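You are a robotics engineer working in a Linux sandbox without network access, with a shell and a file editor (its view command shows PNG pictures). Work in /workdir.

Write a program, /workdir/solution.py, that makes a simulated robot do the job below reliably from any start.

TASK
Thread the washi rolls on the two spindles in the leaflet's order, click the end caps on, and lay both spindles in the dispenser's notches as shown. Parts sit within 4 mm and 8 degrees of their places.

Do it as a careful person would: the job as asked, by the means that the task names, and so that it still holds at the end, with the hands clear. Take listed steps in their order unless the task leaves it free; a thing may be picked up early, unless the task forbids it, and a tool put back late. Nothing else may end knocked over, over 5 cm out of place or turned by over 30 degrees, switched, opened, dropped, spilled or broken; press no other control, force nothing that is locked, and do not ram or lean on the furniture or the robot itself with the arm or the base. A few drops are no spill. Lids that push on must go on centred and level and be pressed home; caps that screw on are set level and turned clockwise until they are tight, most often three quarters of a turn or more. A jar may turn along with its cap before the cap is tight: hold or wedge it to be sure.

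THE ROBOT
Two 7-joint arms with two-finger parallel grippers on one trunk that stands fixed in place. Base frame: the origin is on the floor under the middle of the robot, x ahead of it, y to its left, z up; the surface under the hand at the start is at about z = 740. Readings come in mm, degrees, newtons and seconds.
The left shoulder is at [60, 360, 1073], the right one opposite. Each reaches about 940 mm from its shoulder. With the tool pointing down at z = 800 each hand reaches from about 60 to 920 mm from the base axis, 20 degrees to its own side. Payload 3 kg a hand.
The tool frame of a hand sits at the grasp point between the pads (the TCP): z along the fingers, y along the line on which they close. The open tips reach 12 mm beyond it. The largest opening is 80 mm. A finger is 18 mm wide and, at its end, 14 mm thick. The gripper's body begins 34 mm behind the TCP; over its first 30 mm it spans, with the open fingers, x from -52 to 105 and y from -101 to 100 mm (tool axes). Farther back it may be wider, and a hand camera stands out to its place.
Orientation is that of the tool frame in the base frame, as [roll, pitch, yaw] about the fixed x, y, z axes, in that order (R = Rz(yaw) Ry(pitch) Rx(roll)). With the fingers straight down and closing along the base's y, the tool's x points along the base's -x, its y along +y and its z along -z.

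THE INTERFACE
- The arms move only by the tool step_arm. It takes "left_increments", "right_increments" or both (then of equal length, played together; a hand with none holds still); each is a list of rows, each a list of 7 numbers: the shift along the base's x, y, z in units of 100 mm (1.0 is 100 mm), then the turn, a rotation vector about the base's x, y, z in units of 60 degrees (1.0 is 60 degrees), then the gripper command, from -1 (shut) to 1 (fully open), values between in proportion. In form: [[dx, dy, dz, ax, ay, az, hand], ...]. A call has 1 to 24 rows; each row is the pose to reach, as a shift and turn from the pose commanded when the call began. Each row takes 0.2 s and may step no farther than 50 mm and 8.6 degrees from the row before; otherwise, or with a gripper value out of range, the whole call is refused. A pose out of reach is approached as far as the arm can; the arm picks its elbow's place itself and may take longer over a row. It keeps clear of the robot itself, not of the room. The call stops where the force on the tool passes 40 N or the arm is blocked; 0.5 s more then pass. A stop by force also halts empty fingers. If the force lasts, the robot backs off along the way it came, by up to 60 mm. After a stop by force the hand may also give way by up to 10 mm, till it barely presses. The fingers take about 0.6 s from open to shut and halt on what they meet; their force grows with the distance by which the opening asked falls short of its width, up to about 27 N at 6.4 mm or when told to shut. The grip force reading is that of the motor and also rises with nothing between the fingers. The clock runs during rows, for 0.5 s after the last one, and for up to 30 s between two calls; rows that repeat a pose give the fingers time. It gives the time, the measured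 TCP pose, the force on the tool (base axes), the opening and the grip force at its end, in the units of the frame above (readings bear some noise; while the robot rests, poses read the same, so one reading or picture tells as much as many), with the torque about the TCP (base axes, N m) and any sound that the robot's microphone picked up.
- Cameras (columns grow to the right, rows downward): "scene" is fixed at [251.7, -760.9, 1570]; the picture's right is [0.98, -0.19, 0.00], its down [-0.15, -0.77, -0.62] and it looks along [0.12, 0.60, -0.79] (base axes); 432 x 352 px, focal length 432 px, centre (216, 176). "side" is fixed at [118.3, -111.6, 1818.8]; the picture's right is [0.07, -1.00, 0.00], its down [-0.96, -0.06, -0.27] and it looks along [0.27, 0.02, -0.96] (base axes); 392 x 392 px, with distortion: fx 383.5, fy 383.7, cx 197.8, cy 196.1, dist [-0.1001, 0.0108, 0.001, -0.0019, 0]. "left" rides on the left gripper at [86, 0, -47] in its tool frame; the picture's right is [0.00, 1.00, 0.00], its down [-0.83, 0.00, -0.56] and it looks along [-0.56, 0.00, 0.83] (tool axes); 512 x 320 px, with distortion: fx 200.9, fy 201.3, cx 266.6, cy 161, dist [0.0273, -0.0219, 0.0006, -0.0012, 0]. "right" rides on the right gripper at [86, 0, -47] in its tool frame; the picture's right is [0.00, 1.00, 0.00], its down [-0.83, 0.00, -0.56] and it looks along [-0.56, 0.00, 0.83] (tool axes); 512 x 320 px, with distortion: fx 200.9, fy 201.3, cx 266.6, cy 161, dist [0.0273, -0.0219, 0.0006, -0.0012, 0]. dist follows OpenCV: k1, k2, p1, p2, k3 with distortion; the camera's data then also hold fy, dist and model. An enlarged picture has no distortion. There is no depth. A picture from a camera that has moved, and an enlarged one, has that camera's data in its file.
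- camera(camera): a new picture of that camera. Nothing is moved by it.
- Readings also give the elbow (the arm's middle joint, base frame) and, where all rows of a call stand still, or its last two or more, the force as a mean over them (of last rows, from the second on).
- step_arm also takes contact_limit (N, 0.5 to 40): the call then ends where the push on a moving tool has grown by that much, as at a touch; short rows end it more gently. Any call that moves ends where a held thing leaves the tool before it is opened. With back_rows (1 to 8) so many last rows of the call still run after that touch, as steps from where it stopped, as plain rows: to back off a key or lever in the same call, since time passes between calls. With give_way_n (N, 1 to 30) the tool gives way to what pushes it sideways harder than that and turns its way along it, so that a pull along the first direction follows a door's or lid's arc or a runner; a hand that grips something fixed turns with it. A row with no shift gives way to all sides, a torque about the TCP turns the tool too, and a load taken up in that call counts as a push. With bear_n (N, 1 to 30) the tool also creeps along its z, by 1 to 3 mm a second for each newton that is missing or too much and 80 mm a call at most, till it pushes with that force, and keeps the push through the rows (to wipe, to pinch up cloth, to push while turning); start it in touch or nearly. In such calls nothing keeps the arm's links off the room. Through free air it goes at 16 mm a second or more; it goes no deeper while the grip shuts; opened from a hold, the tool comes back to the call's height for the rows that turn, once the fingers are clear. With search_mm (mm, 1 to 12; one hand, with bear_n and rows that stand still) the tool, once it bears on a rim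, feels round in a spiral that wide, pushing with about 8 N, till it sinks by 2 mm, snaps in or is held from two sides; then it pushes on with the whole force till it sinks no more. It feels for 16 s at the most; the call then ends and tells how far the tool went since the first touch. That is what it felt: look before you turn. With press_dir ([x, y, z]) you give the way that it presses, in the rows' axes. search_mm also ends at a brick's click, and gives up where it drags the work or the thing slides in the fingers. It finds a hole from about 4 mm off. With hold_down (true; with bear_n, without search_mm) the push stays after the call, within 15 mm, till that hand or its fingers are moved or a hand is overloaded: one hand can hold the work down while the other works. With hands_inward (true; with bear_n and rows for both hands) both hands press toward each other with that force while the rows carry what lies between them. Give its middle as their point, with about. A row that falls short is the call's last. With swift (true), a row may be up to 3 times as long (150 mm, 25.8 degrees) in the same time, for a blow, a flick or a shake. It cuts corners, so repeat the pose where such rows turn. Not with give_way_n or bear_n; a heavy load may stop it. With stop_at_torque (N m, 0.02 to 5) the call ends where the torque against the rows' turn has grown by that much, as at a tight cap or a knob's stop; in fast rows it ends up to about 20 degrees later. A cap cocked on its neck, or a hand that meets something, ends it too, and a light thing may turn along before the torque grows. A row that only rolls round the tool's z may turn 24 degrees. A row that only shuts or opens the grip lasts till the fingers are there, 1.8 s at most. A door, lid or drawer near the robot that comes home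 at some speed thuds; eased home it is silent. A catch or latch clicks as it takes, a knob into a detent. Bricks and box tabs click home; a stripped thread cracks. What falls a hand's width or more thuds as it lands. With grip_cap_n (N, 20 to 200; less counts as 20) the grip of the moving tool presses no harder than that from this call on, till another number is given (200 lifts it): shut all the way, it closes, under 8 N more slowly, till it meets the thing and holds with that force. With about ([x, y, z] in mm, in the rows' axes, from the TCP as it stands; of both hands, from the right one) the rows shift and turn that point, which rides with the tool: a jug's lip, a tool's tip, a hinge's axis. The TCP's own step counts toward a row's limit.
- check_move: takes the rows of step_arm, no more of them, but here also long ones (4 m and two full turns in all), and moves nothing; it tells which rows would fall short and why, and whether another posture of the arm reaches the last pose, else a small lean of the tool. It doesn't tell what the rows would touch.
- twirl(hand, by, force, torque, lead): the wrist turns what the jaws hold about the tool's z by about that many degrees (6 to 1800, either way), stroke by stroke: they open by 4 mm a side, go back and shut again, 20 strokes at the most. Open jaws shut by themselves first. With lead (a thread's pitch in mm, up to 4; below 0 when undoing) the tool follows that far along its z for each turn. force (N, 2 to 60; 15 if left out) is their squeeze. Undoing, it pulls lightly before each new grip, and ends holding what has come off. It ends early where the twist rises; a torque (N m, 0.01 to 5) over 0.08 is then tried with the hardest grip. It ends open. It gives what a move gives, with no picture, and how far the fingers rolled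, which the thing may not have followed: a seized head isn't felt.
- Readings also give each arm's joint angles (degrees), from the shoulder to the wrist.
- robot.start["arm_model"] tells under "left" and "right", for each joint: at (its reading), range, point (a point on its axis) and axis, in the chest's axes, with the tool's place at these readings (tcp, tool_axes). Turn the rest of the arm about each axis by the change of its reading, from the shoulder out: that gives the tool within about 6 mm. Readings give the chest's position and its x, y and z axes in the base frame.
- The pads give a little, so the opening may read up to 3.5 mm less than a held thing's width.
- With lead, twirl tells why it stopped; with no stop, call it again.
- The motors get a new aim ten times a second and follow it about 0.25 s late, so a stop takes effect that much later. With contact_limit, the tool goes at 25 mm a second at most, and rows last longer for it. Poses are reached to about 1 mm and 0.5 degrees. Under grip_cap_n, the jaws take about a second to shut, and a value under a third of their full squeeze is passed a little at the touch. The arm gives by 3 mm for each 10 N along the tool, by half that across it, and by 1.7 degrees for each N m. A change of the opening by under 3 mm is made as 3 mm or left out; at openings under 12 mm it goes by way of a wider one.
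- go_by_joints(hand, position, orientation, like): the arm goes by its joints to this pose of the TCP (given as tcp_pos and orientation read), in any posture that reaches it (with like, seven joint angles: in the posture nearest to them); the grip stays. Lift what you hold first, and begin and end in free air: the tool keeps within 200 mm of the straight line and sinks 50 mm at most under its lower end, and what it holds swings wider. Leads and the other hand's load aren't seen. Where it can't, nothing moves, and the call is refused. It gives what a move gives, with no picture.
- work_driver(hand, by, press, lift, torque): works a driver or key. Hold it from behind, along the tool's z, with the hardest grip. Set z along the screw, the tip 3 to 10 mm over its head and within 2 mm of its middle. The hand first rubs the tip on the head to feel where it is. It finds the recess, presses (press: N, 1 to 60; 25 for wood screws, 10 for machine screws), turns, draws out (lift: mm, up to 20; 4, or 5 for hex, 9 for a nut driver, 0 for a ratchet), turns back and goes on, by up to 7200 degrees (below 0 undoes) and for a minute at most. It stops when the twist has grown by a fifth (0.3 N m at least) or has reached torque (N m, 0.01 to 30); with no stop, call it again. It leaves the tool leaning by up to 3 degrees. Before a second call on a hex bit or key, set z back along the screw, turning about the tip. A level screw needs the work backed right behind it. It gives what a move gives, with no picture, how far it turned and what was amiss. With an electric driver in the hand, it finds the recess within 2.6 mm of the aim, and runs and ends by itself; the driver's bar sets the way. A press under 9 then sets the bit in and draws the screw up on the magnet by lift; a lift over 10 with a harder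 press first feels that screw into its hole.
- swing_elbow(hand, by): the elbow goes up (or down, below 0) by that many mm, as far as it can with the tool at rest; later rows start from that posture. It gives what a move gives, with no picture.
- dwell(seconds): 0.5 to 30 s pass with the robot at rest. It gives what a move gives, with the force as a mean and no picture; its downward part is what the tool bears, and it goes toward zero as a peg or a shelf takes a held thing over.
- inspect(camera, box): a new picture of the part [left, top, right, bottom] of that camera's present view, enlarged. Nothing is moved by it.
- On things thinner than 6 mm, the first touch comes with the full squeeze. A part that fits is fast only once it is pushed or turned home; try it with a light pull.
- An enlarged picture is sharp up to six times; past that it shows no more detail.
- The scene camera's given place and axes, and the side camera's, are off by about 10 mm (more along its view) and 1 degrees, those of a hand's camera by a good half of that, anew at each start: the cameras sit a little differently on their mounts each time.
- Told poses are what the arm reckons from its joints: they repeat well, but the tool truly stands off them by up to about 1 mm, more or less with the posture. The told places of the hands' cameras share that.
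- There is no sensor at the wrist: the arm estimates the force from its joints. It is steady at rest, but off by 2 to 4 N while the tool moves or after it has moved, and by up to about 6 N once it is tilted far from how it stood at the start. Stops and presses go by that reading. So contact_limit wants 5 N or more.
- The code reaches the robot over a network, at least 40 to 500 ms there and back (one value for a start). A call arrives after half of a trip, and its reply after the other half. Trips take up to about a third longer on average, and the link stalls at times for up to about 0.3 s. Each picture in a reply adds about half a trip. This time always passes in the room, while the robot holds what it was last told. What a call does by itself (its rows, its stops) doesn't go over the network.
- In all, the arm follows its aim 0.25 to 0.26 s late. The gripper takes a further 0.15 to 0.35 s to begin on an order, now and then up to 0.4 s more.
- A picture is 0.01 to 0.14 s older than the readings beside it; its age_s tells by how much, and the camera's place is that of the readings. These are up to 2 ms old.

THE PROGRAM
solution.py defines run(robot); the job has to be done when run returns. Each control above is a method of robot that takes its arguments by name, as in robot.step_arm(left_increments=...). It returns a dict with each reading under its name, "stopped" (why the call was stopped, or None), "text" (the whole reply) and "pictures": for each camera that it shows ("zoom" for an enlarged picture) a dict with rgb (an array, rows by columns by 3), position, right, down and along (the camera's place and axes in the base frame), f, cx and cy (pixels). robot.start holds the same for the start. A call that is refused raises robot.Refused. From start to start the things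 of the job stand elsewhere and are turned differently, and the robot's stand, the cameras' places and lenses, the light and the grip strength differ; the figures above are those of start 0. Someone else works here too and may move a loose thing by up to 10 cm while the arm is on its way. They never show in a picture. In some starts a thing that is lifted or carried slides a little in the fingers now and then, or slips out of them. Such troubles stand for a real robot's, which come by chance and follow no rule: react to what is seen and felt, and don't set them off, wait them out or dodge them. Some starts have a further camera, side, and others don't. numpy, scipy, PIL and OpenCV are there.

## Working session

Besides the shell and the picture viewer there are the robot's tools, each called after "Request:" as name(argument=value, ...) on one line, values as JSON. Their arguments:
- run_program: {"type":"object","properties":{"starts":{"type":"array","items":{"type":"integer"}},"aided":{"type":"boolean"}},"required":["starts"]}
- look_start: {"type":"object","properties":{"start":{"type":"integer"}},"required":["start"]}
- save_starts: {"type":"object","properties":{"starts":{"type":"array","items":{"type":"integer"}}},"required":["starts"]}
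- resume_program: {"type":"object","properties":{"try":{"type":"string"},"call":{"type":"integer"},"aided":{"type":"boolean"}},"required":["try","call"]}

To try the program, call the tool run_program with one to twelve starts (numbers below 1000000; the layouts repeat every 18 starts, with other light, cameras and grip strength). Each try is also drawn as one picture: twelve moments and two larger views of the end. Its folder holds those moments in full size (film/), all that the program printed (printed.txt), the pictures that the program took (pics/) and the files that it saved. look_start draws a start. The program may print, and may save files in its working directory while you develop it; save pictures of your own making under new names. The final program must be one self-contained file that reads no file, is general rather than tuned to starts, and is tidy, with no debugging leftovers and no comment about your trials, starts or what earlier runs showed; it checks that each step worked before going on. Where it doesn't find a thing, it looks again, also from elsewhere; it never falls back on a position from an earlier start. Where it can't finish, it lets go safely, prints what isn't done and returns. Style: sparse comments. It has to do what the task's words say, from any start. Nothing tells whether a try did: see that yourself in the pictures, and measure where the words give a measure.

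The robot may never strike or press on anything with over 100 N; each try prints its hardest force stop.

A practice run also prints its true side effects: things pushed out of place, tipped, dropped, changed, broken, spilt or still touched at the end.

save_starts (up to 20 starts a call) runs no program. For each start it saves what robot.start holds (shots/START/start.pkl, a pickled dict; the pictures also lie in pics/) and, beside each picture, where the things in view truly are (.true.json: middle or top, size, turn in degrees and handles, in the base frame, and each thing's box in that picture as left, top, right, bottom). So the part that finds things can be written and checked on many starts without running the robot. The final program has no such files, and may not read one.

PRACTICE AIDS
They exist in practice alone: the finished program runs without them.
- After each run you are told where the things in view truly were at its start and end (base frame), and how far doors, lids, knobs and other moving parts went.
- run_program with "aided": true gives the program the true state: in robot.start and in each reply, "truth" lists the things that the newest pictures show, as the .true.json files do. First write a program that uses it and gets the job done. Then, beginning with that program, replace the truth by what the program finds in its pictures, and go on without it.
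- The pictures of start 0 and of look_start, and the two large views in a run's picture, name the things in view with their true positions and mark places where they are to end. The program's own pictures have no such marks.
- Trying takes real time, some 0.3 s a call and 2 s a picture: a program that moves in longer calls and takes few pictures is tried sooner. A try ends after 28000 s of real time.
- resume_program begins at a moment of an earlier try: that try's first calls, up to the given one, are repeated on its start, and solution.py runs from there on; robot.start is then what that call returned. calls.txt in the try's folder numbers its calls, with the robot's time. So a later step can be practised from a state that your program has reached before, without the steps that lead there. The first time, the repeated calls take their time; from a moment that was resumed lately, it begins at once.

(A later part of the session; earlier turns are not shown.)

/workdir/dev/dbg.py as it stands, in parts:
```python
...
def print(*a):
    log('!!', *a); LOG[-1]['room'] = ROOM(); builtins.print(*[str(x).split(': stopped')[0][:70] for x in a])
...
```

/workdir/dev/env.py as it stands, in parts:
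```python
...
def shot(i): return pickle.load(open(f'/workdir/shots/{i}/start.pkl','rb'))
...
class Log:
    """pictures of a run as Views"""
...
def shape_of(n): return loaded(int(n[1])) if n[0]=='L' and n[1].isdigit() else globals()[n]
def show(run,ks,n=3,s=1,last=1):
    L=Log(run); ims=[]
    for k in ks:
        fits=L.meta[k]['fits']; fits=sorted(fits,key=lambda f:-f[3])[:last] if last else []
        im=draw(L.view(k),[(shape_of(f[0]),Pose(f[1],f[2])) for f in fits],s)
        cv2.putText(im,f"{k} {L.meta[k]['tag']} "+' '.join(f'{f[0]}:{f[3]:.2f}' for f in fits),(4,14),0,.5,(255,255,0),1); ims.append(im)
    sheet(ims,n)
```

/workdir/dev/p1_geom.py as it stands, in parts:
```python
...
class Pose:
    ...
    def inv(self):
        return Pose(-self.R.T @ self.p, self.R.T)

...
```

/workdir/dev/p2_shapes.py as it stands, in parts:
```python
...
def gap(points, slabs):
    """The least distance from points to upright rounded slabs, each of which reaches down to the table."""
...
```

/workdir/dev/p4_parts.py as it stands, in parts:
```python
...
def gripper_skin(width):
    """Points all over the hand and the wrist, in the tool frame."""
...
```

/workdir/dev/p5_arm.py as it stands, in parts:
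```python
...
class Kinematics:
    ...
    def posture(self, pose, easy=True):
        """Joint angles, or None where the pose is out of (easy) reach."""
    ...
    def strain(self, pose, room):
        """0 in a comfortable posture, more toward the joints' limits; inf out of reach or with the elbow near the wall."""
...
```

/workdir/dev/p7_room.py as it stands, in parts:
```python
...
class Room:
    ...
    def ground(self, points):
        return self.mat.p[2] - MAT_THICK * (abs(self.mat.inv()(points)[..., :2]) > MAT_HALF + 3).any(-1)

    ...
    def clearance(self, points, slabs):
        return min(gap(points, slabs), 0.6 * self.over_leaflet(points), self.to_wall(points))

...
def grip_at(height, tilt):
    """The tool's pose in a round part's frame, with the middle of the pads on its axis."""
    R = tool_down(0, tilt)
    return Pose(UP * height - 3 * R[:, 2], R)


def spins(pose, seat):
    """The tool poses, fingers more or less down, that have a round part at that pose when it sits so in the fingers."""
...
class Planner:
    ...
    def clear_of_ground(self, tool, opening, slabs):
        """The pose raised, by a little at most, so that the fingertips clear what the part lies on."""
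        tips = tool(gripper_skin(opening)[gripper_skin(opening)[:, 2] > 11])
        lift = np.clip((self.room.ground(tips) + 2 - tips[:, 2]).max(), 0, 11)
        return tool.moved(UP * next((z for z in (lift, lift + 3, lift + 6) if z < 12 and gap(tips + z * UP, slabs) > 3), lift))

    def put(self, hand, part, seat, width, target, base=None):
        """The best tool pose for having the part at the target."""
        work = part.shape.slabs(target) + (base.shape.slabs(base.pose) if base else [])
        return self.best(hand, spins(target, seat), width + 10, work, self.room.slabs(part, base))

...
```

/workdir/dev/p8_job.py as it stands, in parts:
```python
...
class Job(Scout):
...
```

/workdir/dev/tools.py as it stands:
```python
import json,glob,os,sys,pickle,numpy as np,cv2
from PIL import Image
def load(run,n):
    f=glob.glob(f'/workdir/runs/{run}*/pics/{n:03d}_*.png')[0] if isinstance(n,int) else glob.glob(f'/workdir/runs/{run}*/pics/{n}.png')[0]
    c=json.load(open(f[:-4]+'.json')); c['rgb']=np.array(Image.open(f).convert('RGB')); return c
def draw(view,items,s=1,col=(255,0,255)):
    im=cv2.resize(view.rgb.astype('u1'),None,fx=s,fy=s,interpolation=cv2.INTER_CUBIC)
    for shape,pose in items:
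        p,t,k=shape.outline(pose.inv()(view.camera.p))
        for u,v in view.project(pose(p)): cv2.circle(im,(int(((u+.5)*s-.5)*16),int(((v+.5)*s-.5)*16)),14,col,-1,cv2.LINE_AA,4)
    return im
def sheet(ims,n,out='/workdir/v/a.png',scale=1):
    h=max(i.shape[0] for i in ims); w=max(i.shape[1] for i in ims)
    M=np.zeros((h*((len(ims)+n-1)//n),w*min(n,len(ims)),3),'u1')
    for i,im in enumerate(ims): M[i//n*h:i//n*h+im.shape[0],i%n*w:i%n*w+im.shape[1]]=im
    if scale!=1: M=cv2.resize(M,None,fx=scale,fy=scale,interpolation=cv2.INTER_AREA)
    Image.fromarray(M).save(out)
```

Request:
run_program(starts=[3,4,5,6])

```text
start 3: the program ran to its end; ended at 241 s after 172 calls; force stops 0; side effects: none; picture: runs/010_start3/film.png
truly, at the start (base frame, mm): washi tape dispenser middle [683.0, -52.0, 790.0], turned 26.0 degrees; wooden spindle middle [456.0, 134.0, 807.0], turned 55.0 degrees; red washi roll middle [523.0, 309.0, 756.0], turned 118.0 degrees; orange washi roll middle [763.0, -351.0, 756.0], turned 54.0 degrees; yellow washi roll middle [468.0, 10.0, 756.0], turned -5.0 degrees; green washi roll middle [616.0, 144.0, 756.0], turned -134.0 degrees; teal washi roll middle [540.0, 136.0, 756.0], turned -144.0 degrees; wooden spindle middle [489.0, -162.0, 807.0], turned -33.0 degrees; blue washi roll middle [676.0, -461.0, 756.0], turned -169.0 degrees; purple washi roll middle [550.0, 11.0, 756.0], turned 49.0 degrees; pink washi roll middle [721.0, -262.0, 756.0], turned 1.0 degrees; brown washi roll middle [483.0, -87.0, 756.0], turned -177.0 degrees; black washi roll middle [497.0, -240.0, 756.0], turned 41.0 degrees; white end cap middle [709.0, 115.0, 754.0], turned 106.0 degrees; white end cap middle [631.0,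 -238.0, 754.0], turned -104.0 degrees; washi dispenser project board middle [595.0, -62.0, 750.0], turned -88.0 degrees
truly, at the end (base frame, mm): washi tape dispenser middle [683.0, -52.0, 790.0], turned 26.0 degrees; wooden spindle middle [569.0, 76.0, 766.0], turned 73.0 degrees; red washi roll middle [523.0, 309.0, 756.0], turned 118.0 degrees; orange washi roll middle [763.0, -351.0, 756.0], turned 54.0 degrees; yellow washi roll middle [468.0, 10.0, 756.0], turned -5.0 degrees; green washi roll middle [616.0, 144.0, 756.0], turned -134.0 degrees; teal washi roll middle [540.0, 136.0, 756.0], turned -144.0 degrees; wooden spindle middle [489.0, -162.0, 807.0], turned -33.0 degrees; blue washi roll middle [676.0, -461.0, 756.0], turned -169.0 degrees; purple washi roll middle [618.0, 186.0, 764.0], turned 81.0 degrees; pink washi roll middle [721.0, -262.0, 756.0], turned 1.0 degrees; brown washi roll middle [483.0, -87.0, 756.0], turned -177.0 degrees; black washi roll middle [497.0, -240.0, 756.0], turned 41.0 degrees; white end cap middle [709.0, 115.0, 754.0], turned 106.0 degrees; white end cap middle [631.0, -238.0, 754.0], turned -104.0 degrees; yellow stamped t-shirt middle [690.0, -783.0, 770.0], its own corners (two of the hem, then the upper outer ends) [[655.0, -772.0, 742.0], [664.0, -714.0, 742.0], [646.0, -751.0, 763.0], [724.0, -783.0, 741.0]], the middle of its top edge [723.0, -720.0, 742.0], 21% lying open
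the purple roll left the fingers
the right hand stopped on its way: fell short
the spindle left the fingers
the spindle is out of reach
the spindle is out of reach
the spindle is out of reach
the spindle is out of reach
the spindle is out of reach
the spindle is out of reach
the spindle is out of reach
Stopped: too many tries. Not done: standing a spindle in its socket; s
wall 234 cpu 47 pics 90

start 4: the program ran to its end; ended at 384 s after 259 calls; force stops 0; side effects: none; picture: runs/010_start4/film.png
truly, at the start (base frame, mm): washi tape dispenser middle [777.0, -67.0, 790.0], turned -180.0 degrees; wooden spindle middle [662.0, 163.0, 807.0], turned 116.0 degrees; red washi roll middle [801.0, 64.0, 756.0], turned 83.0 degrees; orange washi roll middle [546.0, -158.0, 755.0], turned 132.0 degrees; yellow washi roll middle [824.0, 199.0, 756.0], turned 118.0 degrees; green washi roll middle [847.0, 266.0, 756.0], turned 93.0 degrees; teal washi roll middle [780.0, 343.0, 756.0], turned -69.0 degrees; wooden spindle middle [836.0, -183.0, 807.0], turned -176.0 degrees; blue washi roll middle [631.0, -196.0, 756.0], turned 65.0 degrees; purple washi roll middle [566.0, 222.0, 756.0], turned 11.0 degrees; pink washi roll middle [703.0, -382.0, 756.0], turned -56.0 degrees; brown washi roll middle [709.0, -240.0, 756.0], turned 94.0 degrees; black washi roll middle [586.0, -410.0, 756.0], turned -132.0 degrees; white end cap middle [665.0, 349.0, 754.0], turned -28.0 degrees; white end cap middle [857.0, -296.0, 754.0], turned 7.0 degrees; washi dispenser project board middle [705.0, -50.0, 750.0], turned -89.0 degrees
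truly, at the end (base frame, mm): washi tape dispenser middle [776.0, -67.0, 790.0], turned 180.0 degrees; wooden spindle middle [663.0, -166.0, 807.0], turned 86.0 degrees; red washi roll middle [801.0, 64.0, 756.0], turned 83.0 degrees; orange washi roll middle [546.0, -158.0, 755.0], turned 132.0 degrees; yellow washi roll middle [824.0, 199.0, 756.0], turned 118.0 degrees; green washi roll middle [847.0, 266.0, 756.0], turned 93.0 degrees; teal washi roll middle [780.0, 343.0, 756.0], turned -69.0 degrees; wooden spindle middle [774.0, -174.0, 766.0], turned 49.0 degrees; blue washi roll middle [615.0, -53.0, 756.0], turned 75.0 degrees; purple washi roll middle [566.0, 222.0, 756.0], turned 11.0 degrees; pink washi roll middle [703.0, -382.0, 756.0], turned -56.0 degrees; brown washi roll middle [709.0, -240.0, 756.0], turned 94.0 degrees; black washi roll middle [586.0, -410.0, 756.0], turned -132.0 degrees; white end cap middle [665.0, 349.0, 754.0], turned -28.0 degrees; white end cap middle [857.0, -296.0, 754.0], turned 7.0 degrees; yellow stamped t-shirt middle [789.0, -733.0, 770.0], its own corners (two of the hem, then the upper outer ends) [[754.0, -722.0, 742.0], [764.0, -664.0, 742.0], [745.0, -701.0, 763.0], [824.0, -733.0, 741.0]], the middle of its top edge [822.0, -670.0, 742.0], 21% lying open
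review lost pink roll [ 702.4 -379.3  748.9] pic43
something has been moved
review lost orange roll [ 549.4 -156.   748. ] pic45
review lost orange roll [ 544.1 -160.1  748.4] pic49
review lost pink roll [ 703.1 -380.6  749.6] pic50
something has been moved
review lost purple roll [565.7 223.  749.6] pic52
review lost pink roll [ 708.8 -377.3  749.4] pic57
something has been moved
review lost orange roll [ 549.8 -156.4  749. ] pic59
the spindle left the fingers
review lost black roll [ 586.4 -407.8  748.8] pic80
review lost blue roll [614.6 -51.3 749.9] pic84
review lost spindle [657.3  65.6 748.9] pic85
review lost cap [ 855.7 -292.4  749.2] pic92
review lost purple roll [557.6 223.9 749.4] pic96
review lost cap [664.6 350.6 749.3] pic97
something has been moved
review lost spindle [653.1  61.9 749.3] pic99
review lost purple roll [566.4 222.9 749. ] pic109
review lost cap [664.9 350.2 749.3] pic110
something has been moved
review lost cap [664.6 350.3 749.3] pic115
something has been moved
the spindle left the fingers
the spindle is out of reach
the spindle is out of reach
the spindle is out of reach
the spindle is out of reach
the spindle is out of reach
the spindle is out of reach
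the spindle is out of reach
Stopped: too many tries. Not done: threading the red roll; threading t
wall 375 cpu 52 pics 136

start 5: the program ran to its end; ended at 156 s after 104 calls; force stops 0; side effects: none; picture: runs/010_start5/film.png
truly, at the start (base frame, mm): washi tape dispenser middle [514.0, 150.0, 790.0], turned -90.0 degrees; wooden spindle middle [533.0, 254.0, 807.0], turned 83.0 degrees; red washi roll middle [424.0, 410.0, 756.0], turned -83.0 degrees; orange washi roll middle [547.0, -248.0, 756.0], turned 34.0 degrees; yellow washi roll middle [638.0, 364.0, 756.0], turned 160.0 degrees; green washi roll middle [452.0, 312.0, 756.0], turned 170.0 degrees; teal washi roll middle [338.0, 343.0, 756.0], turned 90.0 degrees; wooden spindle middle [395.0, 122.0, 807.0], turned 40.0 degrees; blue washi roll middle [393.0, -80.0, 756.0], turned -48.0 degrees; purple washi roll middle [630.0, 259.0, 756.0], turned -96.0 degrees; pink washi roll middle [628.0, 7.0, 756.0], turned 47.0 degrees; brown washi roll middle [356.0, 42.0, 756.0], turned -174.0 degrees; black washi roll middle [644.0, -155.0, 756.0], turned -167.0 degrees; white end cap middle [347.0, 463.0, 754.0], turned -112.0 degrees; white end cap middle [365.0, -169.0, 754.0], turned -101.0 degrees; washi dispenser project board middle [497.0, 150.0, 750.0], turned -90.0 degrees
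truly, at the end (base frame, mm): washi tape dispenser middle [514.0, 150.0, 790.0], turned -90.0 degrees; wooden spindle middle [592.0, 305.0, 766.0], turned -85.0 degrees; red washi roll middle [424.0, 410.0, 756.0], turned -83.0 degrees; orange washi roll middle [547.0, -248.0, 756.0], turned 34.0 degrees; yellow washi roll middle [638.0, 364.0, 756.0], turned 160.0 degrees; green washi roll middle [452.0, 312.0, 756.0], turned 170.0 degrees; teal washi roll middle [338.0, 343.0, 756.0], turned 90.0 degrees; wooden spindle middle [395.0, 122.0, 807.0], turned 40.0 degrees; blue washi roll middle [393.0, -80.0, 756.0], turned -48.0 degrees; purple washi roll middle [631.0, 256.0, 756.0], turned -97.0 degrees; pink washi roll middle [628.0, 7.0, 756.0], turned 47.0 degrees; brown washi roll middle [356.0, 42.0, 756.0], turned -174.0 degrees; black washi roll middle [644.0, -155.0, 756.0], turned -167.0 degrees; white end cap middle [347.0, 463.0, 754.0], turned -112.0 degrees; white end cap middle [365.0, -169.0, 754.0], turned -101.0 degrees; yellow stamped t-shirt middle [589.0, -533.0, 770.0], its own corners (two of the hem, then the upper outer ends) [[555.0, -522.0, 742.0], [564.0, -464.0, 742.0], [545.0, -501.0, 763.0], [624.0, -533.0, 741.0]], the middle of its top edge [623.0, -470.0, 742.0], 21% lying open
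the spindle left the fingers
the spindle is out of reach
the spindle is out of reach
the spindle is out of reach
the spindle is out of reach
the spindle is out of reach
the spindle is out of reach
the spindle is out of reach
Stopped: too many tries. Not done: standing a spindle in its socket; s
wall 144 cpu 25 pics 55

start 6: the program ran to its end; ended at 180 s after 129 calls; force stops 0; side effects: none; picture: runs/010_start6/film.png
truly, at the start (base frame, mm): washi tape dispenser middle [520.0, 70.0, 790.0], turned -90.0 degrees; wooden spindle middle [358.0, 220.0, 807.0], turned 115.0 degrees; red washi roll middle [470.0, 460.0, 756.0], turned 118.0 degrees; orange washi roll middle [441.0, -327.0, 756.0], turned 76.0 degrees; yellow washi roll middle [345.0, 48.0, 756.0], turned 163.0 degrees; green washi roll middle [625.0, 181.0, 756.0], turned -128.0 degrees; teal washi roll middle [380.0, 139.0, 756.0], turned 102.0 degrees; wooden spindle middle [367.0, -191.0, 807.0], turned 20.0 degrees; blue washi roll middle [646.0, 0.0, 756.0], turned 20.0 degrees; purple washi roll middle [395.0, 348.0, 756.0], turned -133.0 degrees; pink washi roll middle [627.0, -253.0, 756.0], turned -134.0 degrees; brown washi roll middle [600.0, -150.0, 756.0], turned 53.0 degrees; black washi roll middle [577.0, -38.0, 756.0], turned -17.0 degrees; white end cap middle [500.0, 336.0, 754.0], turned -89.0 degrees; white end cap middle [558.0, -249.0, 754.0], turned 83.0 degrees; washi dispenser leaflet middle [828.0, -2.0, 873.0], turned -79.0 degrees
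truly, at the end (base frame, mm): washi tape dispenser middle [520.0, 70.0, 790.0], turned -90.0 degrees; wooden spindle middle [458.0, 186.0, 807.0], turned 105.0 degrees; red washi roll middle [470.0, 460.0, 756.0], turned 118.0 degrees; orange washi roll middle [441.0, -327.0, 756.0], turned 76.0 degrees; yellow washi roll middle [345.0, 48.0, 756.0], turned 163.0 degrees; green washi roll middle [625.0, 181.0, 756.0], turned -128.0 degrees; teal washi roll middle [380.0, 139.0, 756.0], turned 102.0 degrees; wooden spindle middle [525.0, -61.0, 766.0], turned 98.0 degrees; blue washi roll middle [646.0, 0.0, 756.0], turned 20.0 degrees; purple washi roll middle [395.0, 348.0, 756.0], turned -133.0 degrees; pink washi roll middle [627.0, -253.0, 756.0], turned -134.0 degrees; brown washi roll middle [600.0, -150.0, 756.0], turned 53.0 degrees; black washi roll middle [585.0, -38.0, 756.0], turned -18.0 degrees; white end cap middle [500.0, 336.0, 754.0], turned -89.0 degrees; white end cap middle [558.0, -249.0, 754.0], turned 83.0 degrees; yellow stamped t-shirt middle [590.0, -633.0, 770.0], its own corners (two of the hem, then the upper outer ends) [[555.0, -622.0, 742.0], [564.0, -564.0, 742.0], [546.0, -601.0, 763.0], [624.0, -633.0, 741.0]], the middle of its top edge [623.0, -570.0, 742.0], 21% lying open
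the spindle left the fingers
review lost black roll [577.3 -38.2 749.1] pic63
the spindle is out of reach
the spindle is out of reach
the spindle is out of reach
the spindle is out of reach
the spindle is out of reach
the spindle is out of reach
the spindle is out of reach
Stopped: too many tries. Not done: standing a spindle in its socket; t
wall 179 cpu 30 pics 68
```

```bash
cd /workdir/runs; grep -h "fallen\|fit recover\|DROP" 010_start*/log.txt | cut -c1-130 | head -50; grep "calibrate \[\|< calibrate" 010_start4/log.txt 009_start4/log.txt; grep -B2 "review lost" 010_start4/log.txt | cut -c1-130 | head -24; grep -B3 "fell short" 010_start3/log.txt | cut -c1-160
```

```text
!! DROP purple roll 0
      fallen ROLL views3 mid[618.1 182.4 764.1] ax[ -0.5  56.4 -10.1] merit 0.72
      fit recover pic60 ROLL [620.3 175.1 759.8] ax[-3.6 56.5 -8.8] d[ 2.1  0.1 -5.6] s=0.13
      fit recover pic60 ROLL [618.9 183.3 763.5] ax[-0.6 56.8 -7.8] d[ 0.9  1.5 -0.6] s=0.14
      fit recover pic60 ROLL [619.1 170.  768.2] ax[-3.9 57.  -4.8] d[1.  1.9 1.6] s=0.16
      fallen ROLL views4 mid[398.  232.  763.9] ax[ 49.9   4.3 -27.9] merit 0.64
      fit recover pic64 ROLL [389.4 233.2 770.2] ax[ 49.9  -0.5 -28.2] d[-2.   1.7  2.6] s=0.03
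      fit recover pic64 ROLL [400.8 231.3 764.4] ax[ 50.6   4.3 -26.6] d[ 3.3 -0.7  0.2] s=0.06
      fit recover pic64 ROLL [385.  228.7 774.1] ax[ 49.9   3.2 -28.1] d[-0.4 -2.2  3.1] s=0.06
      fallen ROLL views5 mid[399.9 226.5 762.9] ax[-48.    3.5  31. ] merit 0.67
      fit recover pic68 ROLL [404.4 225.9 761.9] ax[-46.6   2.2  33.3] d[-1.7 -0.2  3.1] s=0.04
      fit recover pic68 ROLL [399.5 224.7 766.6] ax[-48.4   4.9  30.3] d[-0.8 -1.8  4. ] s=0.08
      fit recover pic68 ROLL [415.5 225.2 753.6] ax[-49.8   2.8  28.1] d[ 3.5 -0.5 -1.5] s=0.06
      fallen ROLL views6 mid[381.8 431.7 761.3] ax[-44.1   5.2  36.2] merit 0.54
      fallen ROLL views3 mid[618.5 190.8 755.4] ax[ -3.1  10.5 -56.2] merit 0.74
      fit recover pic79 ROLL [617.8 188.5 768.8] ax[  2.3 -12.8 -55.8] d[-1.1 -0.9  6. ] s=0.57
      fit recover pic79 ROLL [618.1 188.4 761. ] ax[  2.1  11.7 -56.1] d[-0.4 -2.3  5. ] s=0.28
      fit recover pic79 ROLL [617.9 188.7 769.1] ax[  0.6 -15.3 -55.2] d[-1.4  0.6 -0.5] s=0.60
!! DROP spindle 0
      fallen SPINDLE views3 mid[570.   79.2 760.1] ax[ 51.1 -25.8   1.6] merit 0.99
      fit recover pic89 SPINDLE [518.1 104.1 769.7] ax[ 50.3 -27.   -4.7] d[ 0.3 -1.4 11.3] s=0.77
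!! DROP spindle 0
      fallen SPINDLE views3 mid[829.1 -86.8 779.5] ax[  7.7  52.5 -21.7] merit 0.44
      fit recover pic90 SPINDLE [ 821.7 -142.1  800.2] ax[  8.8  53.6 -18.1] d[ 0.5 -1.7 -1.5] s=0.23
      fit recover pic90 SPINDLE [837.8 -29.7 766.2] ax[ -7.1 -54.8  15.2] d[0.9 3.6 9. ] s=0.16
      fit recover pic90 SPINDLE [ 822.7 -137.4  797.9] ax[  8.5  53.9 -17.5] d[ 0.5 -3.4 -1.1] s=0.21
      fit recover pic90 SPINDLE [838.3 -38.6 765.8] ax[ -7.7 -54.4  16.2] d[2.4 1.  5.9] s=0.15
      fit recover pic90 SPINDLE [ 819.8 -148.   805.3] ax[  9.7  52.4 -21. ] d[-0.5 -1.2  1. ] s=0.19
      fit recover pic90 SPINDLE [838.9 -25.1 764.1] ax[ -7.3 -54.7  15.5] d[1.1 1.7 9.5] s=0.17
!! DROP spindle 0
      fallen SPINDLE views3 mid[ 773.4 -169.   761. ] ax[-54.8  14.9  -7.9] merit 1.00
      fit recover pic135 SPINDLE [ 829.7 -190.3  770.7] ax[-54.6  16.9  -4.7] d[ 0.4 -6.1  1.6] s=0.75
      fit recover pic135 SPINDLE [ 718.4 -156.   761.6] ax[ 54.6 -16.8   4.6] d[ 0.9 -2.2  8.7] s=0.39
      fit recover pic135 SPINDLE [ 824.7 -188.7  770.6] ax[-54.6  16.8  -4.6] d[ 2.1 -6.4  2.5] s=0.43
      fit recover pic135 SPINDLE [ 726.6 -158.5  761.9] ax[ 54.5 -16.9   5. ] d[ 2.5 -2.9  7.9] s=0.44
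      fit recover pic135 SPINDLE [ 829.7 -190.3  770.7] ax[-54.6  16.9  -4.7] d[-6.2 -4.3  0.7] s=0.74
      fit recover pic135 SPINDLE [ 710.3 -153.4  760.9] ax[ 54.5 -16.9   4.7] d[-0.5 -1.5  8.9] s=0.30
!! DROP spindle 0
      fallen SPINDLE views3 mid[590.  306.  762.5] ax[53.6 17.8 -9.9] merit 1.00
      fit recover pic54 SPINDLE [535.7 285.4 771.2] ax[53.8 19.1 -4.9] d[ 0.4 -2.4 -1.4] s=0.79
!! DROP spindle 0
      fallen SPINDLE views3 mid[523.8 -62.1 758.1] ax[16.4 54.9 -2. ] merit 1.00
      fit recover pic67 SPINDLE [ 509.  -117.5  770.5] ax[16.2 54.8 -4.7] d[ 2.   0.6 10.3] s=0.83
010_start4/log.txt:  < calibrate 749.8 [-0.7 -1.8 -6.2 -0.4  0.3 -1.1] cpu1.9
010_start4/log.txt:  < calibrate 748.8 [-0.4  0.8  5.8 -0.5  0.2  0.9] cpu1.7
009_start4/log.txt:  < calibrate [ 709.3 -239.4  750. ] [-0.9 -1.1 -6.3 -0.3  0.4 -0.7] cpu1.9
009_start4/log.txt:  < calibrate [824.5 200.4 749. ] [-0.5  0.8  5.6 -0.5  0.2  1.1] cpu2.1
      fit review pic42 ROLL [ 703.1 -379.2  749. ] ax[ 0.3 -0.4 57.3] d[0.7 0.1 0.1] s=0.25
      fit review pic43 ROLL [ 703.  -379.9  749.2] ax[ 0.7  0.3 57.3] d[ 0.7 -0.5  0.4] s=0.12
!! review lost pink roll [ 702.4 -379.3  748.9] pic43
--
      fit review pic44 ROLL [ 549.7 -155.8  748. ] ax[-20.6  -0.7  53.5] d[0.3 0.2 0. ] s=0.23
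      fit review pic45 ROLL [ 549.2 -155.3  748.3] ax[-20.4  -0.   53.5] d[-0.2  0.7  0.3] s=0.12
!! review lost orange roll [ 549.4 -156.   748. ] pic45
--
      fit review pic48 ROLL [ 543.8 -160.4  748.3] ax[-20.5  -1.   53.5] d[-0.3 -0.4 -0. ] s=0.23
      fit review pic49 ROLL [ 543.2 -160.1  748.5] ax[-20.1  -1.7  53.6] d[-0.9  0.   0.1] s=0.10
!! review lost orange roll [ 544.1 -160.1  748.4] pic49
      fit review pic49 ROLL [ 702.8 -380.1  749.4] ax[ 0.2 -0.2 57.3] d[-0.3  0.5 -0.2] s=0.25
      fit review pic50 ROLL [ 703.3 -380.6  749.4] ax[ 0.1 -1.3 57.3] d[ 0.2  0.  -0.3] s=0.13
!! review lost pink roll [ 703.1 -380.6  749.6] pic50
--
      fit review pic51 ROLL [566.  223.  749.6] ax[ 0.3  0.2 57.3] d[0.3 0.  0. ] s=0.24
      fit review pic52 ROLL [565.  222.9 749.5] ax[ 0.3  0.4 57.3] d[-0.7 -0.1 -0. ] s=0.11
!! review lost purple roll [565.7 223.  749.6] pic52
--
      fit review pic56 ROLL [ 708.8 -377.   749.3] ax[-0.   0.1 57.3] d[-0.   0.3 -0.1] s=0.22
      fit review pic57 ROLL [ 708.4 -376.9  749. ] ax[ 0.5 -0.6 57.3] d[-0.4  0.5 -0.4] s=0.13
!! review lost pink roll [ 708.8 -377.3  749.4] pic57
--
      fit review pic58 ROLL [ 550.2 -156.7  749. ] ax[-20.8  -1.   53.4] d[ 0.4 -0.2 -0.1] s=0.24
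   #121g l t154 [559.9, 353.2, 1060.6] [180, 0, 180] Fz-0.2 w69.9 J[4, -7, -3, 128, 0, 58, 1]  
   #122 r t160 [551.8, 210.9, 930.5] [180, 8, -104] Fz0.9 w80.0 J[33, 43, 20, 79, -12, 52, -21]  
   #123 r t160 [532.9, 236.4, 926.6] [180, 8, -101] Fz1.2 w80.0 J[35, 45, 20, 77, -13, 52, -21]  
!! the right hand stopped on its way: fell short
```

```bash
cd /workdir/dev; python3 - <<'E'
exec(open('env.py').read())
show('010_start4',[43,45,49,52,85,97],3,1)
E
```

```text
(no output)
```

View /workdir/v/a.png

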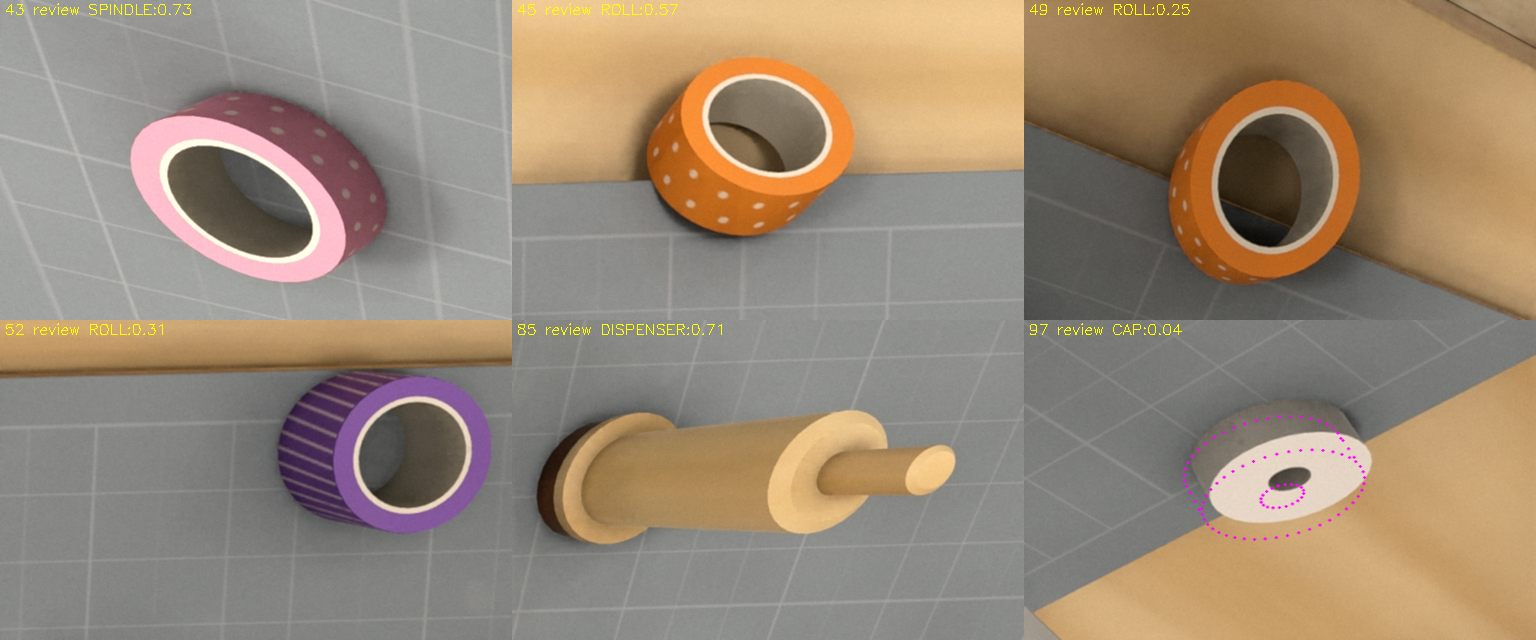

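```bash
cd /workdir/dev; cat >> env.py <<'E'

def job_of(run,k=-1):
    """a Job with the room as logged"""
    L=Log(run); room=[m['room'] for m in L.meta if 'room' in m][k]
    class R: pass
    r=R(); r.start=shot(int(L.dir.split('start')[-1])%18); job=Job(r); job.room.mat=Pose(*room['mat'])
    pool=list(job.room.parts); job.room.parts=[]
    for name,sh,pose,last in room['parts']:
        p=next(x for x in pool if x.name==name); pool.remove(p); job.room.parts.append(p)
        p.shape=shape_of(sh); p.count=int(sh[1]) if sh[0]=='L' else 0; p.pose=pose and Pose(*pose); p.last=last
    return job
E
cat > t_ly.py <<'E'
exec(open('env.py').read())
for run in ('010_start3','010_start4','010_start5','010_start6'):
    job=job_of(run); room=job.room; pl=job.planner
    s=next(s for s in room.spindles if not s.pose.upright); print(run,s.pose.p,s.pose.axis)
    slabs=room.slabs(s)
    for tilt in (-45,45):
        seat=grip_at(86,tilt).inv()
        for tool in spins(s.pose,seat):
            tool=pl.clear_of_ground(tool,42,slabs); pts=tool(gripper_skin(42))
            print(tilt,tool.axis,'gnd %.1f work %.1f free %.1f'%((pts[:,2]-room.ground(pts)).min(),gap(pts,s.shape.slabs(s.pose)),room.clearance(pts,slabs)),[(h.arm.strain(tool,room), h.arm.posture(tool,False)) for h in job.hands])
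    print([pl.put(h,s,grip_at(86,-45).inv(),28,k.pose,k)[0] for h in job.hands for k in room.sockets])
E
python3 t_ly.py
```

```text
010_start3 [518.1  104.15 769.72] [ 0.88 -0.47 -0.08]
-45 [-0.67  0.36 -0.65] gnd 2.0 work 7.0 free -2.4 [(inf, None), (np.float64(3.067577353537742), array([27.34, 69.76,  0.  , 55.72, 39.  , 88.65, 42.17]))]
45 [-0.67  0.36 -0.65] gnd -38.7 work 7.0 free -2.4 [(inf, None), (np.float64(5.781513501821809), array([  27.35,   69.78,    0.  ,   55.67,   39.  ,   88.67, -137.81]))]
[np.float64(5.389593827775059), np.float64(3.2959462840580125), np.float64(3.949703720721603), np.float64(3.6344350262578895)]
010_start4 [ 829.73 -190.29  770.73] [-0.95  0.29 -0.08]
-45 [ 0.73 -0.22 -0.65] gnd 2.0 work 7.0 free 0.0 [(np.float64(9.877232418943716), array([ 35.21,  76.88,   0.  ,  50.86, -73.9 ,  14.23, -94.67])), (np.float64(7.601048624429714), array([  17.12,   49.43,    0.  ,   95.78, -109.01,   27.01,  -45.06]))]
45 [ 0.73 -0.22 -0.65] gnd -38.6 work 7.0 free 0.0 [(np.float64(9.834705182261166), array([ 35.2 ,  76.86,   0.  ,  50.89, -73.95,  14.22,  85.37])), (inf, array([  17.12,   49.43,    0.  ,   95.76, -108.98,   27.01,  134.92]))]
[np.float64(17.309605859007984), np.float64(2.0888171305868553), np.float64(17.60165930502962), np.float64(2.316671171232703)]
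010_start5 [535.73 285.43 771.19] [ 0.94  0.33 -0.09]
-45 [-0.72 -0.26 -0.64] gnd 2.0 work 7.0 free -97.0 [(np.float64(0.06808593996301482), array([-0.75, 58.58,  0.  , 74.53, 14.29, 95.11, 13.62])), (inf, None)]
45 [-0.72 -0.26 -0.64] gnd -30.1 work 7.0 free -97.0 [(np.float64(6.6297560365725685), array([  -0.75,   58.59,    0.  ,   74.52,   14.29,   95.11, -166.38])), (inf, None)]
[np.float64(5.220929739526611), np.float64(5.265250200007494), np.float64(3.38997236949167), np.float64(3.5142027717300333)]
010_start6 [ 509.04 -117.51  770.5 ] [ 0.28  0.96 -0.08]
-45 [-0.22 -0.73 -0.65] gnd 2.0 work 7.0 free 0.0 [(np.float64(3.8288166659860874), array([ 30.68,  42.17,   0.  , 109.47,  79.12,  48.87,  37.69])), (np.float64(0.10748882183940153), array([ 42.73,  57.74,   0.  ,  76.59, -23.01,  90.99, -21.5 ]))]
45 [-0.22 -0.73 -0.65] gnd -38.7 work 7.0 free 0.0 [(np.float64(7.141294160211094), array([  30.68,   42.16,    0.  ,  109.47,   79.13,   48.87, -142.31])), (inf, array([  42.73,   57.74,    0.  ,   76.6 ,  -23.02,   90.99, -201.5 ]))]
[np.float64(20.663479661285123), np.float64(4.4932212762717665), np.float64(18.47165068713126), np.float64(4.149291103310073)]
```

```bash
cd /workdir/runs/010_start4; n=$(grep -n "DROP" log.txt | head -1 | cut -d: -f1); tail -n +$((n-3)) log.txt | grep -v "fit review\|   #\|fit identify\|tape\|fit recover" | cut -c1-130 | head -50; cd /workdir/dev; python3 - <<'E'
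exec(open('env.py').read())
show('010_start4',[89,90],2,1)
E
```

```text
!! DROP spindle 0
!! the spindle left the fingers
!! review lost black roll [ 586.4 -407.8  748.8] pic80
!! review lost blue roll [614.6 -51.3 749.9] pic84
!! review lost spindle [657.3  65.6 748.9] pic85
      fit find_wood pic88 SPINDLE [ 836.3 -180.8  749.9] ax[-0.2  0.  57.3] d[-0.6  0.6  0.6] s=0.51
      fit find_wood pic88 SPINDLE [652.4  42.9 749.3] ax[ 0.1 -0.2 57.3] d[-0.8  0.9  0. ] s=0.25
      fit find_wood pic88 SPINDLE [ 805.1 -126.3  749.3] ax[ 0.1  0.4 57.3] d[-0.4 -2.  -0. ] s=0.19
      fit find_wood pic88 SPINDLE [756.6 -15.3 749.3] ax[ 0.   0.2 57.3] d[-0.1  0.1  0. ] s=0.18
      fit find_wood pic88 SPINDLE [ 890.6 -157.   749.4] ax[ 0.2  0.2 57.3] d[ 0.3 -0.9  0.1] s=0.19
      fallen SPINDLE views3 mid[829.1 -86.8 779.5] ax[  7.7  52.5 -21.7] merit 0.44
!! review lost cap [ 855.7 -292.4  749.2] pic92
      fit find_wood pic94 SPINDLE [653.1  61.9 749.3] ax[ 0.  -0.2 57.3] d[ 0.4 -0.1  0. ] s=0.63
> stand spindle
  < move spindle cost 0.1 right side -140 pitch -0 cpu0.0
> take spindle
!! review lost purple roll [557.6 223.9 749.4] pic96
!! review lost cap [664.6 350.6 749.3] pic97
!! something has been moved
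!! review lost spindle [653.1  61.9 749.3] pic99
      fit find_wood pic107 SPINDLE [657.8  64.4 749.5] ax[ 0.1  0.6 57.3] d[-0.9  0.3  0.2] s=0.74
> stand spindle
  < move spindle cost 0.1 right side -140 pitch 0 cpu0.0
> take spindle
!! review lost purple roll [566.4 222.9 749. ] pic109
!! review lost cap [664.9 350.2 749.3] pic110
!! something has been moved
> stand spindle
  < move spindle cost 0.1 right side -140 pitch 0 cpu0.0
> take spindle
!! review lost cap [664.6 350.3 749.3] pic115
!! something has been moved
> stand spindle
  < move spindle cost 0.1 right side -140 pitch 0 cpu0.0
> take spindle
      fit measure pic119 SPINDLE [657.8  64.  749.5] ax[-0.5  0.5 57.3] d[-0.  -0.5 -0. ] s=0.77
      fit measure pic120 SPINDLE [657.4  64.1 749.4] ax[-0.4  0.6 57.3] d[-0.4  0.2 -0.1] s=0.71
      fit measure_load pic121 SPINDLE [ 662.  -164.3  883.4] ax[-0.   1.2 57.3] d[ 0.3 -0.2  0.1] s=0.67
      fit measure pic122 SOCKET [ 663.5 -166.8  749.3] ax[ 0.1  0.1 57.3] d[ 1.2 -2.8  0.2] s=0.66
      fit measure_load pic123 SPINDLE [ 662.9 -166.5  764.4] ax[-0.2 -0.1 57.3] d[-0.5  0.   0.2] s=0.70
      fit measure pic124 SOCKET [ 663.  -165.7  749.3] ax[ 0.1  0.1 57.3] d[-0.6  1.  -0. ] s=0.50
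      fit measure pic124 SOCKET [ 671.4 -165.5  749.3] ax[ 0.1  0.1 57.3] d[0.8 1.2 0. ] s=0.29
      fit measure pic124 SOCKET [ 663.  -159.4  749.3] ax[ 0.1  0.1 57.3] d[-0.5  0.4 -0. ] s=0.05
      fit measure pic124 SOCKET [ 657.8 -167.4  749.3] ax[ 0.1  0.1 57.3] d[ 1.2 -0.6  0. ] s=0.20
      fit measure pic124 SOCKET [ 663.6 -174.6  749.3] ax[ 0.1  0.1 57.3] d[ 0.1 -0.8 -0. ] s=0.05
      fit measure_load pic125 SPINDLE [ 662.9 -166.   749.8] ax[ 0.2  0.2 57.3] d[-0.4  0.2  0.3] s=0.67
> release right
      fit confirm pic126 SPINDLE [ 663.6 -166.4  749.8] ax[-0.4  0.7 57.3] d[ 0.6 -0.7  0.6] s=0.74
> thread spindle red roll
> stand spindle
```

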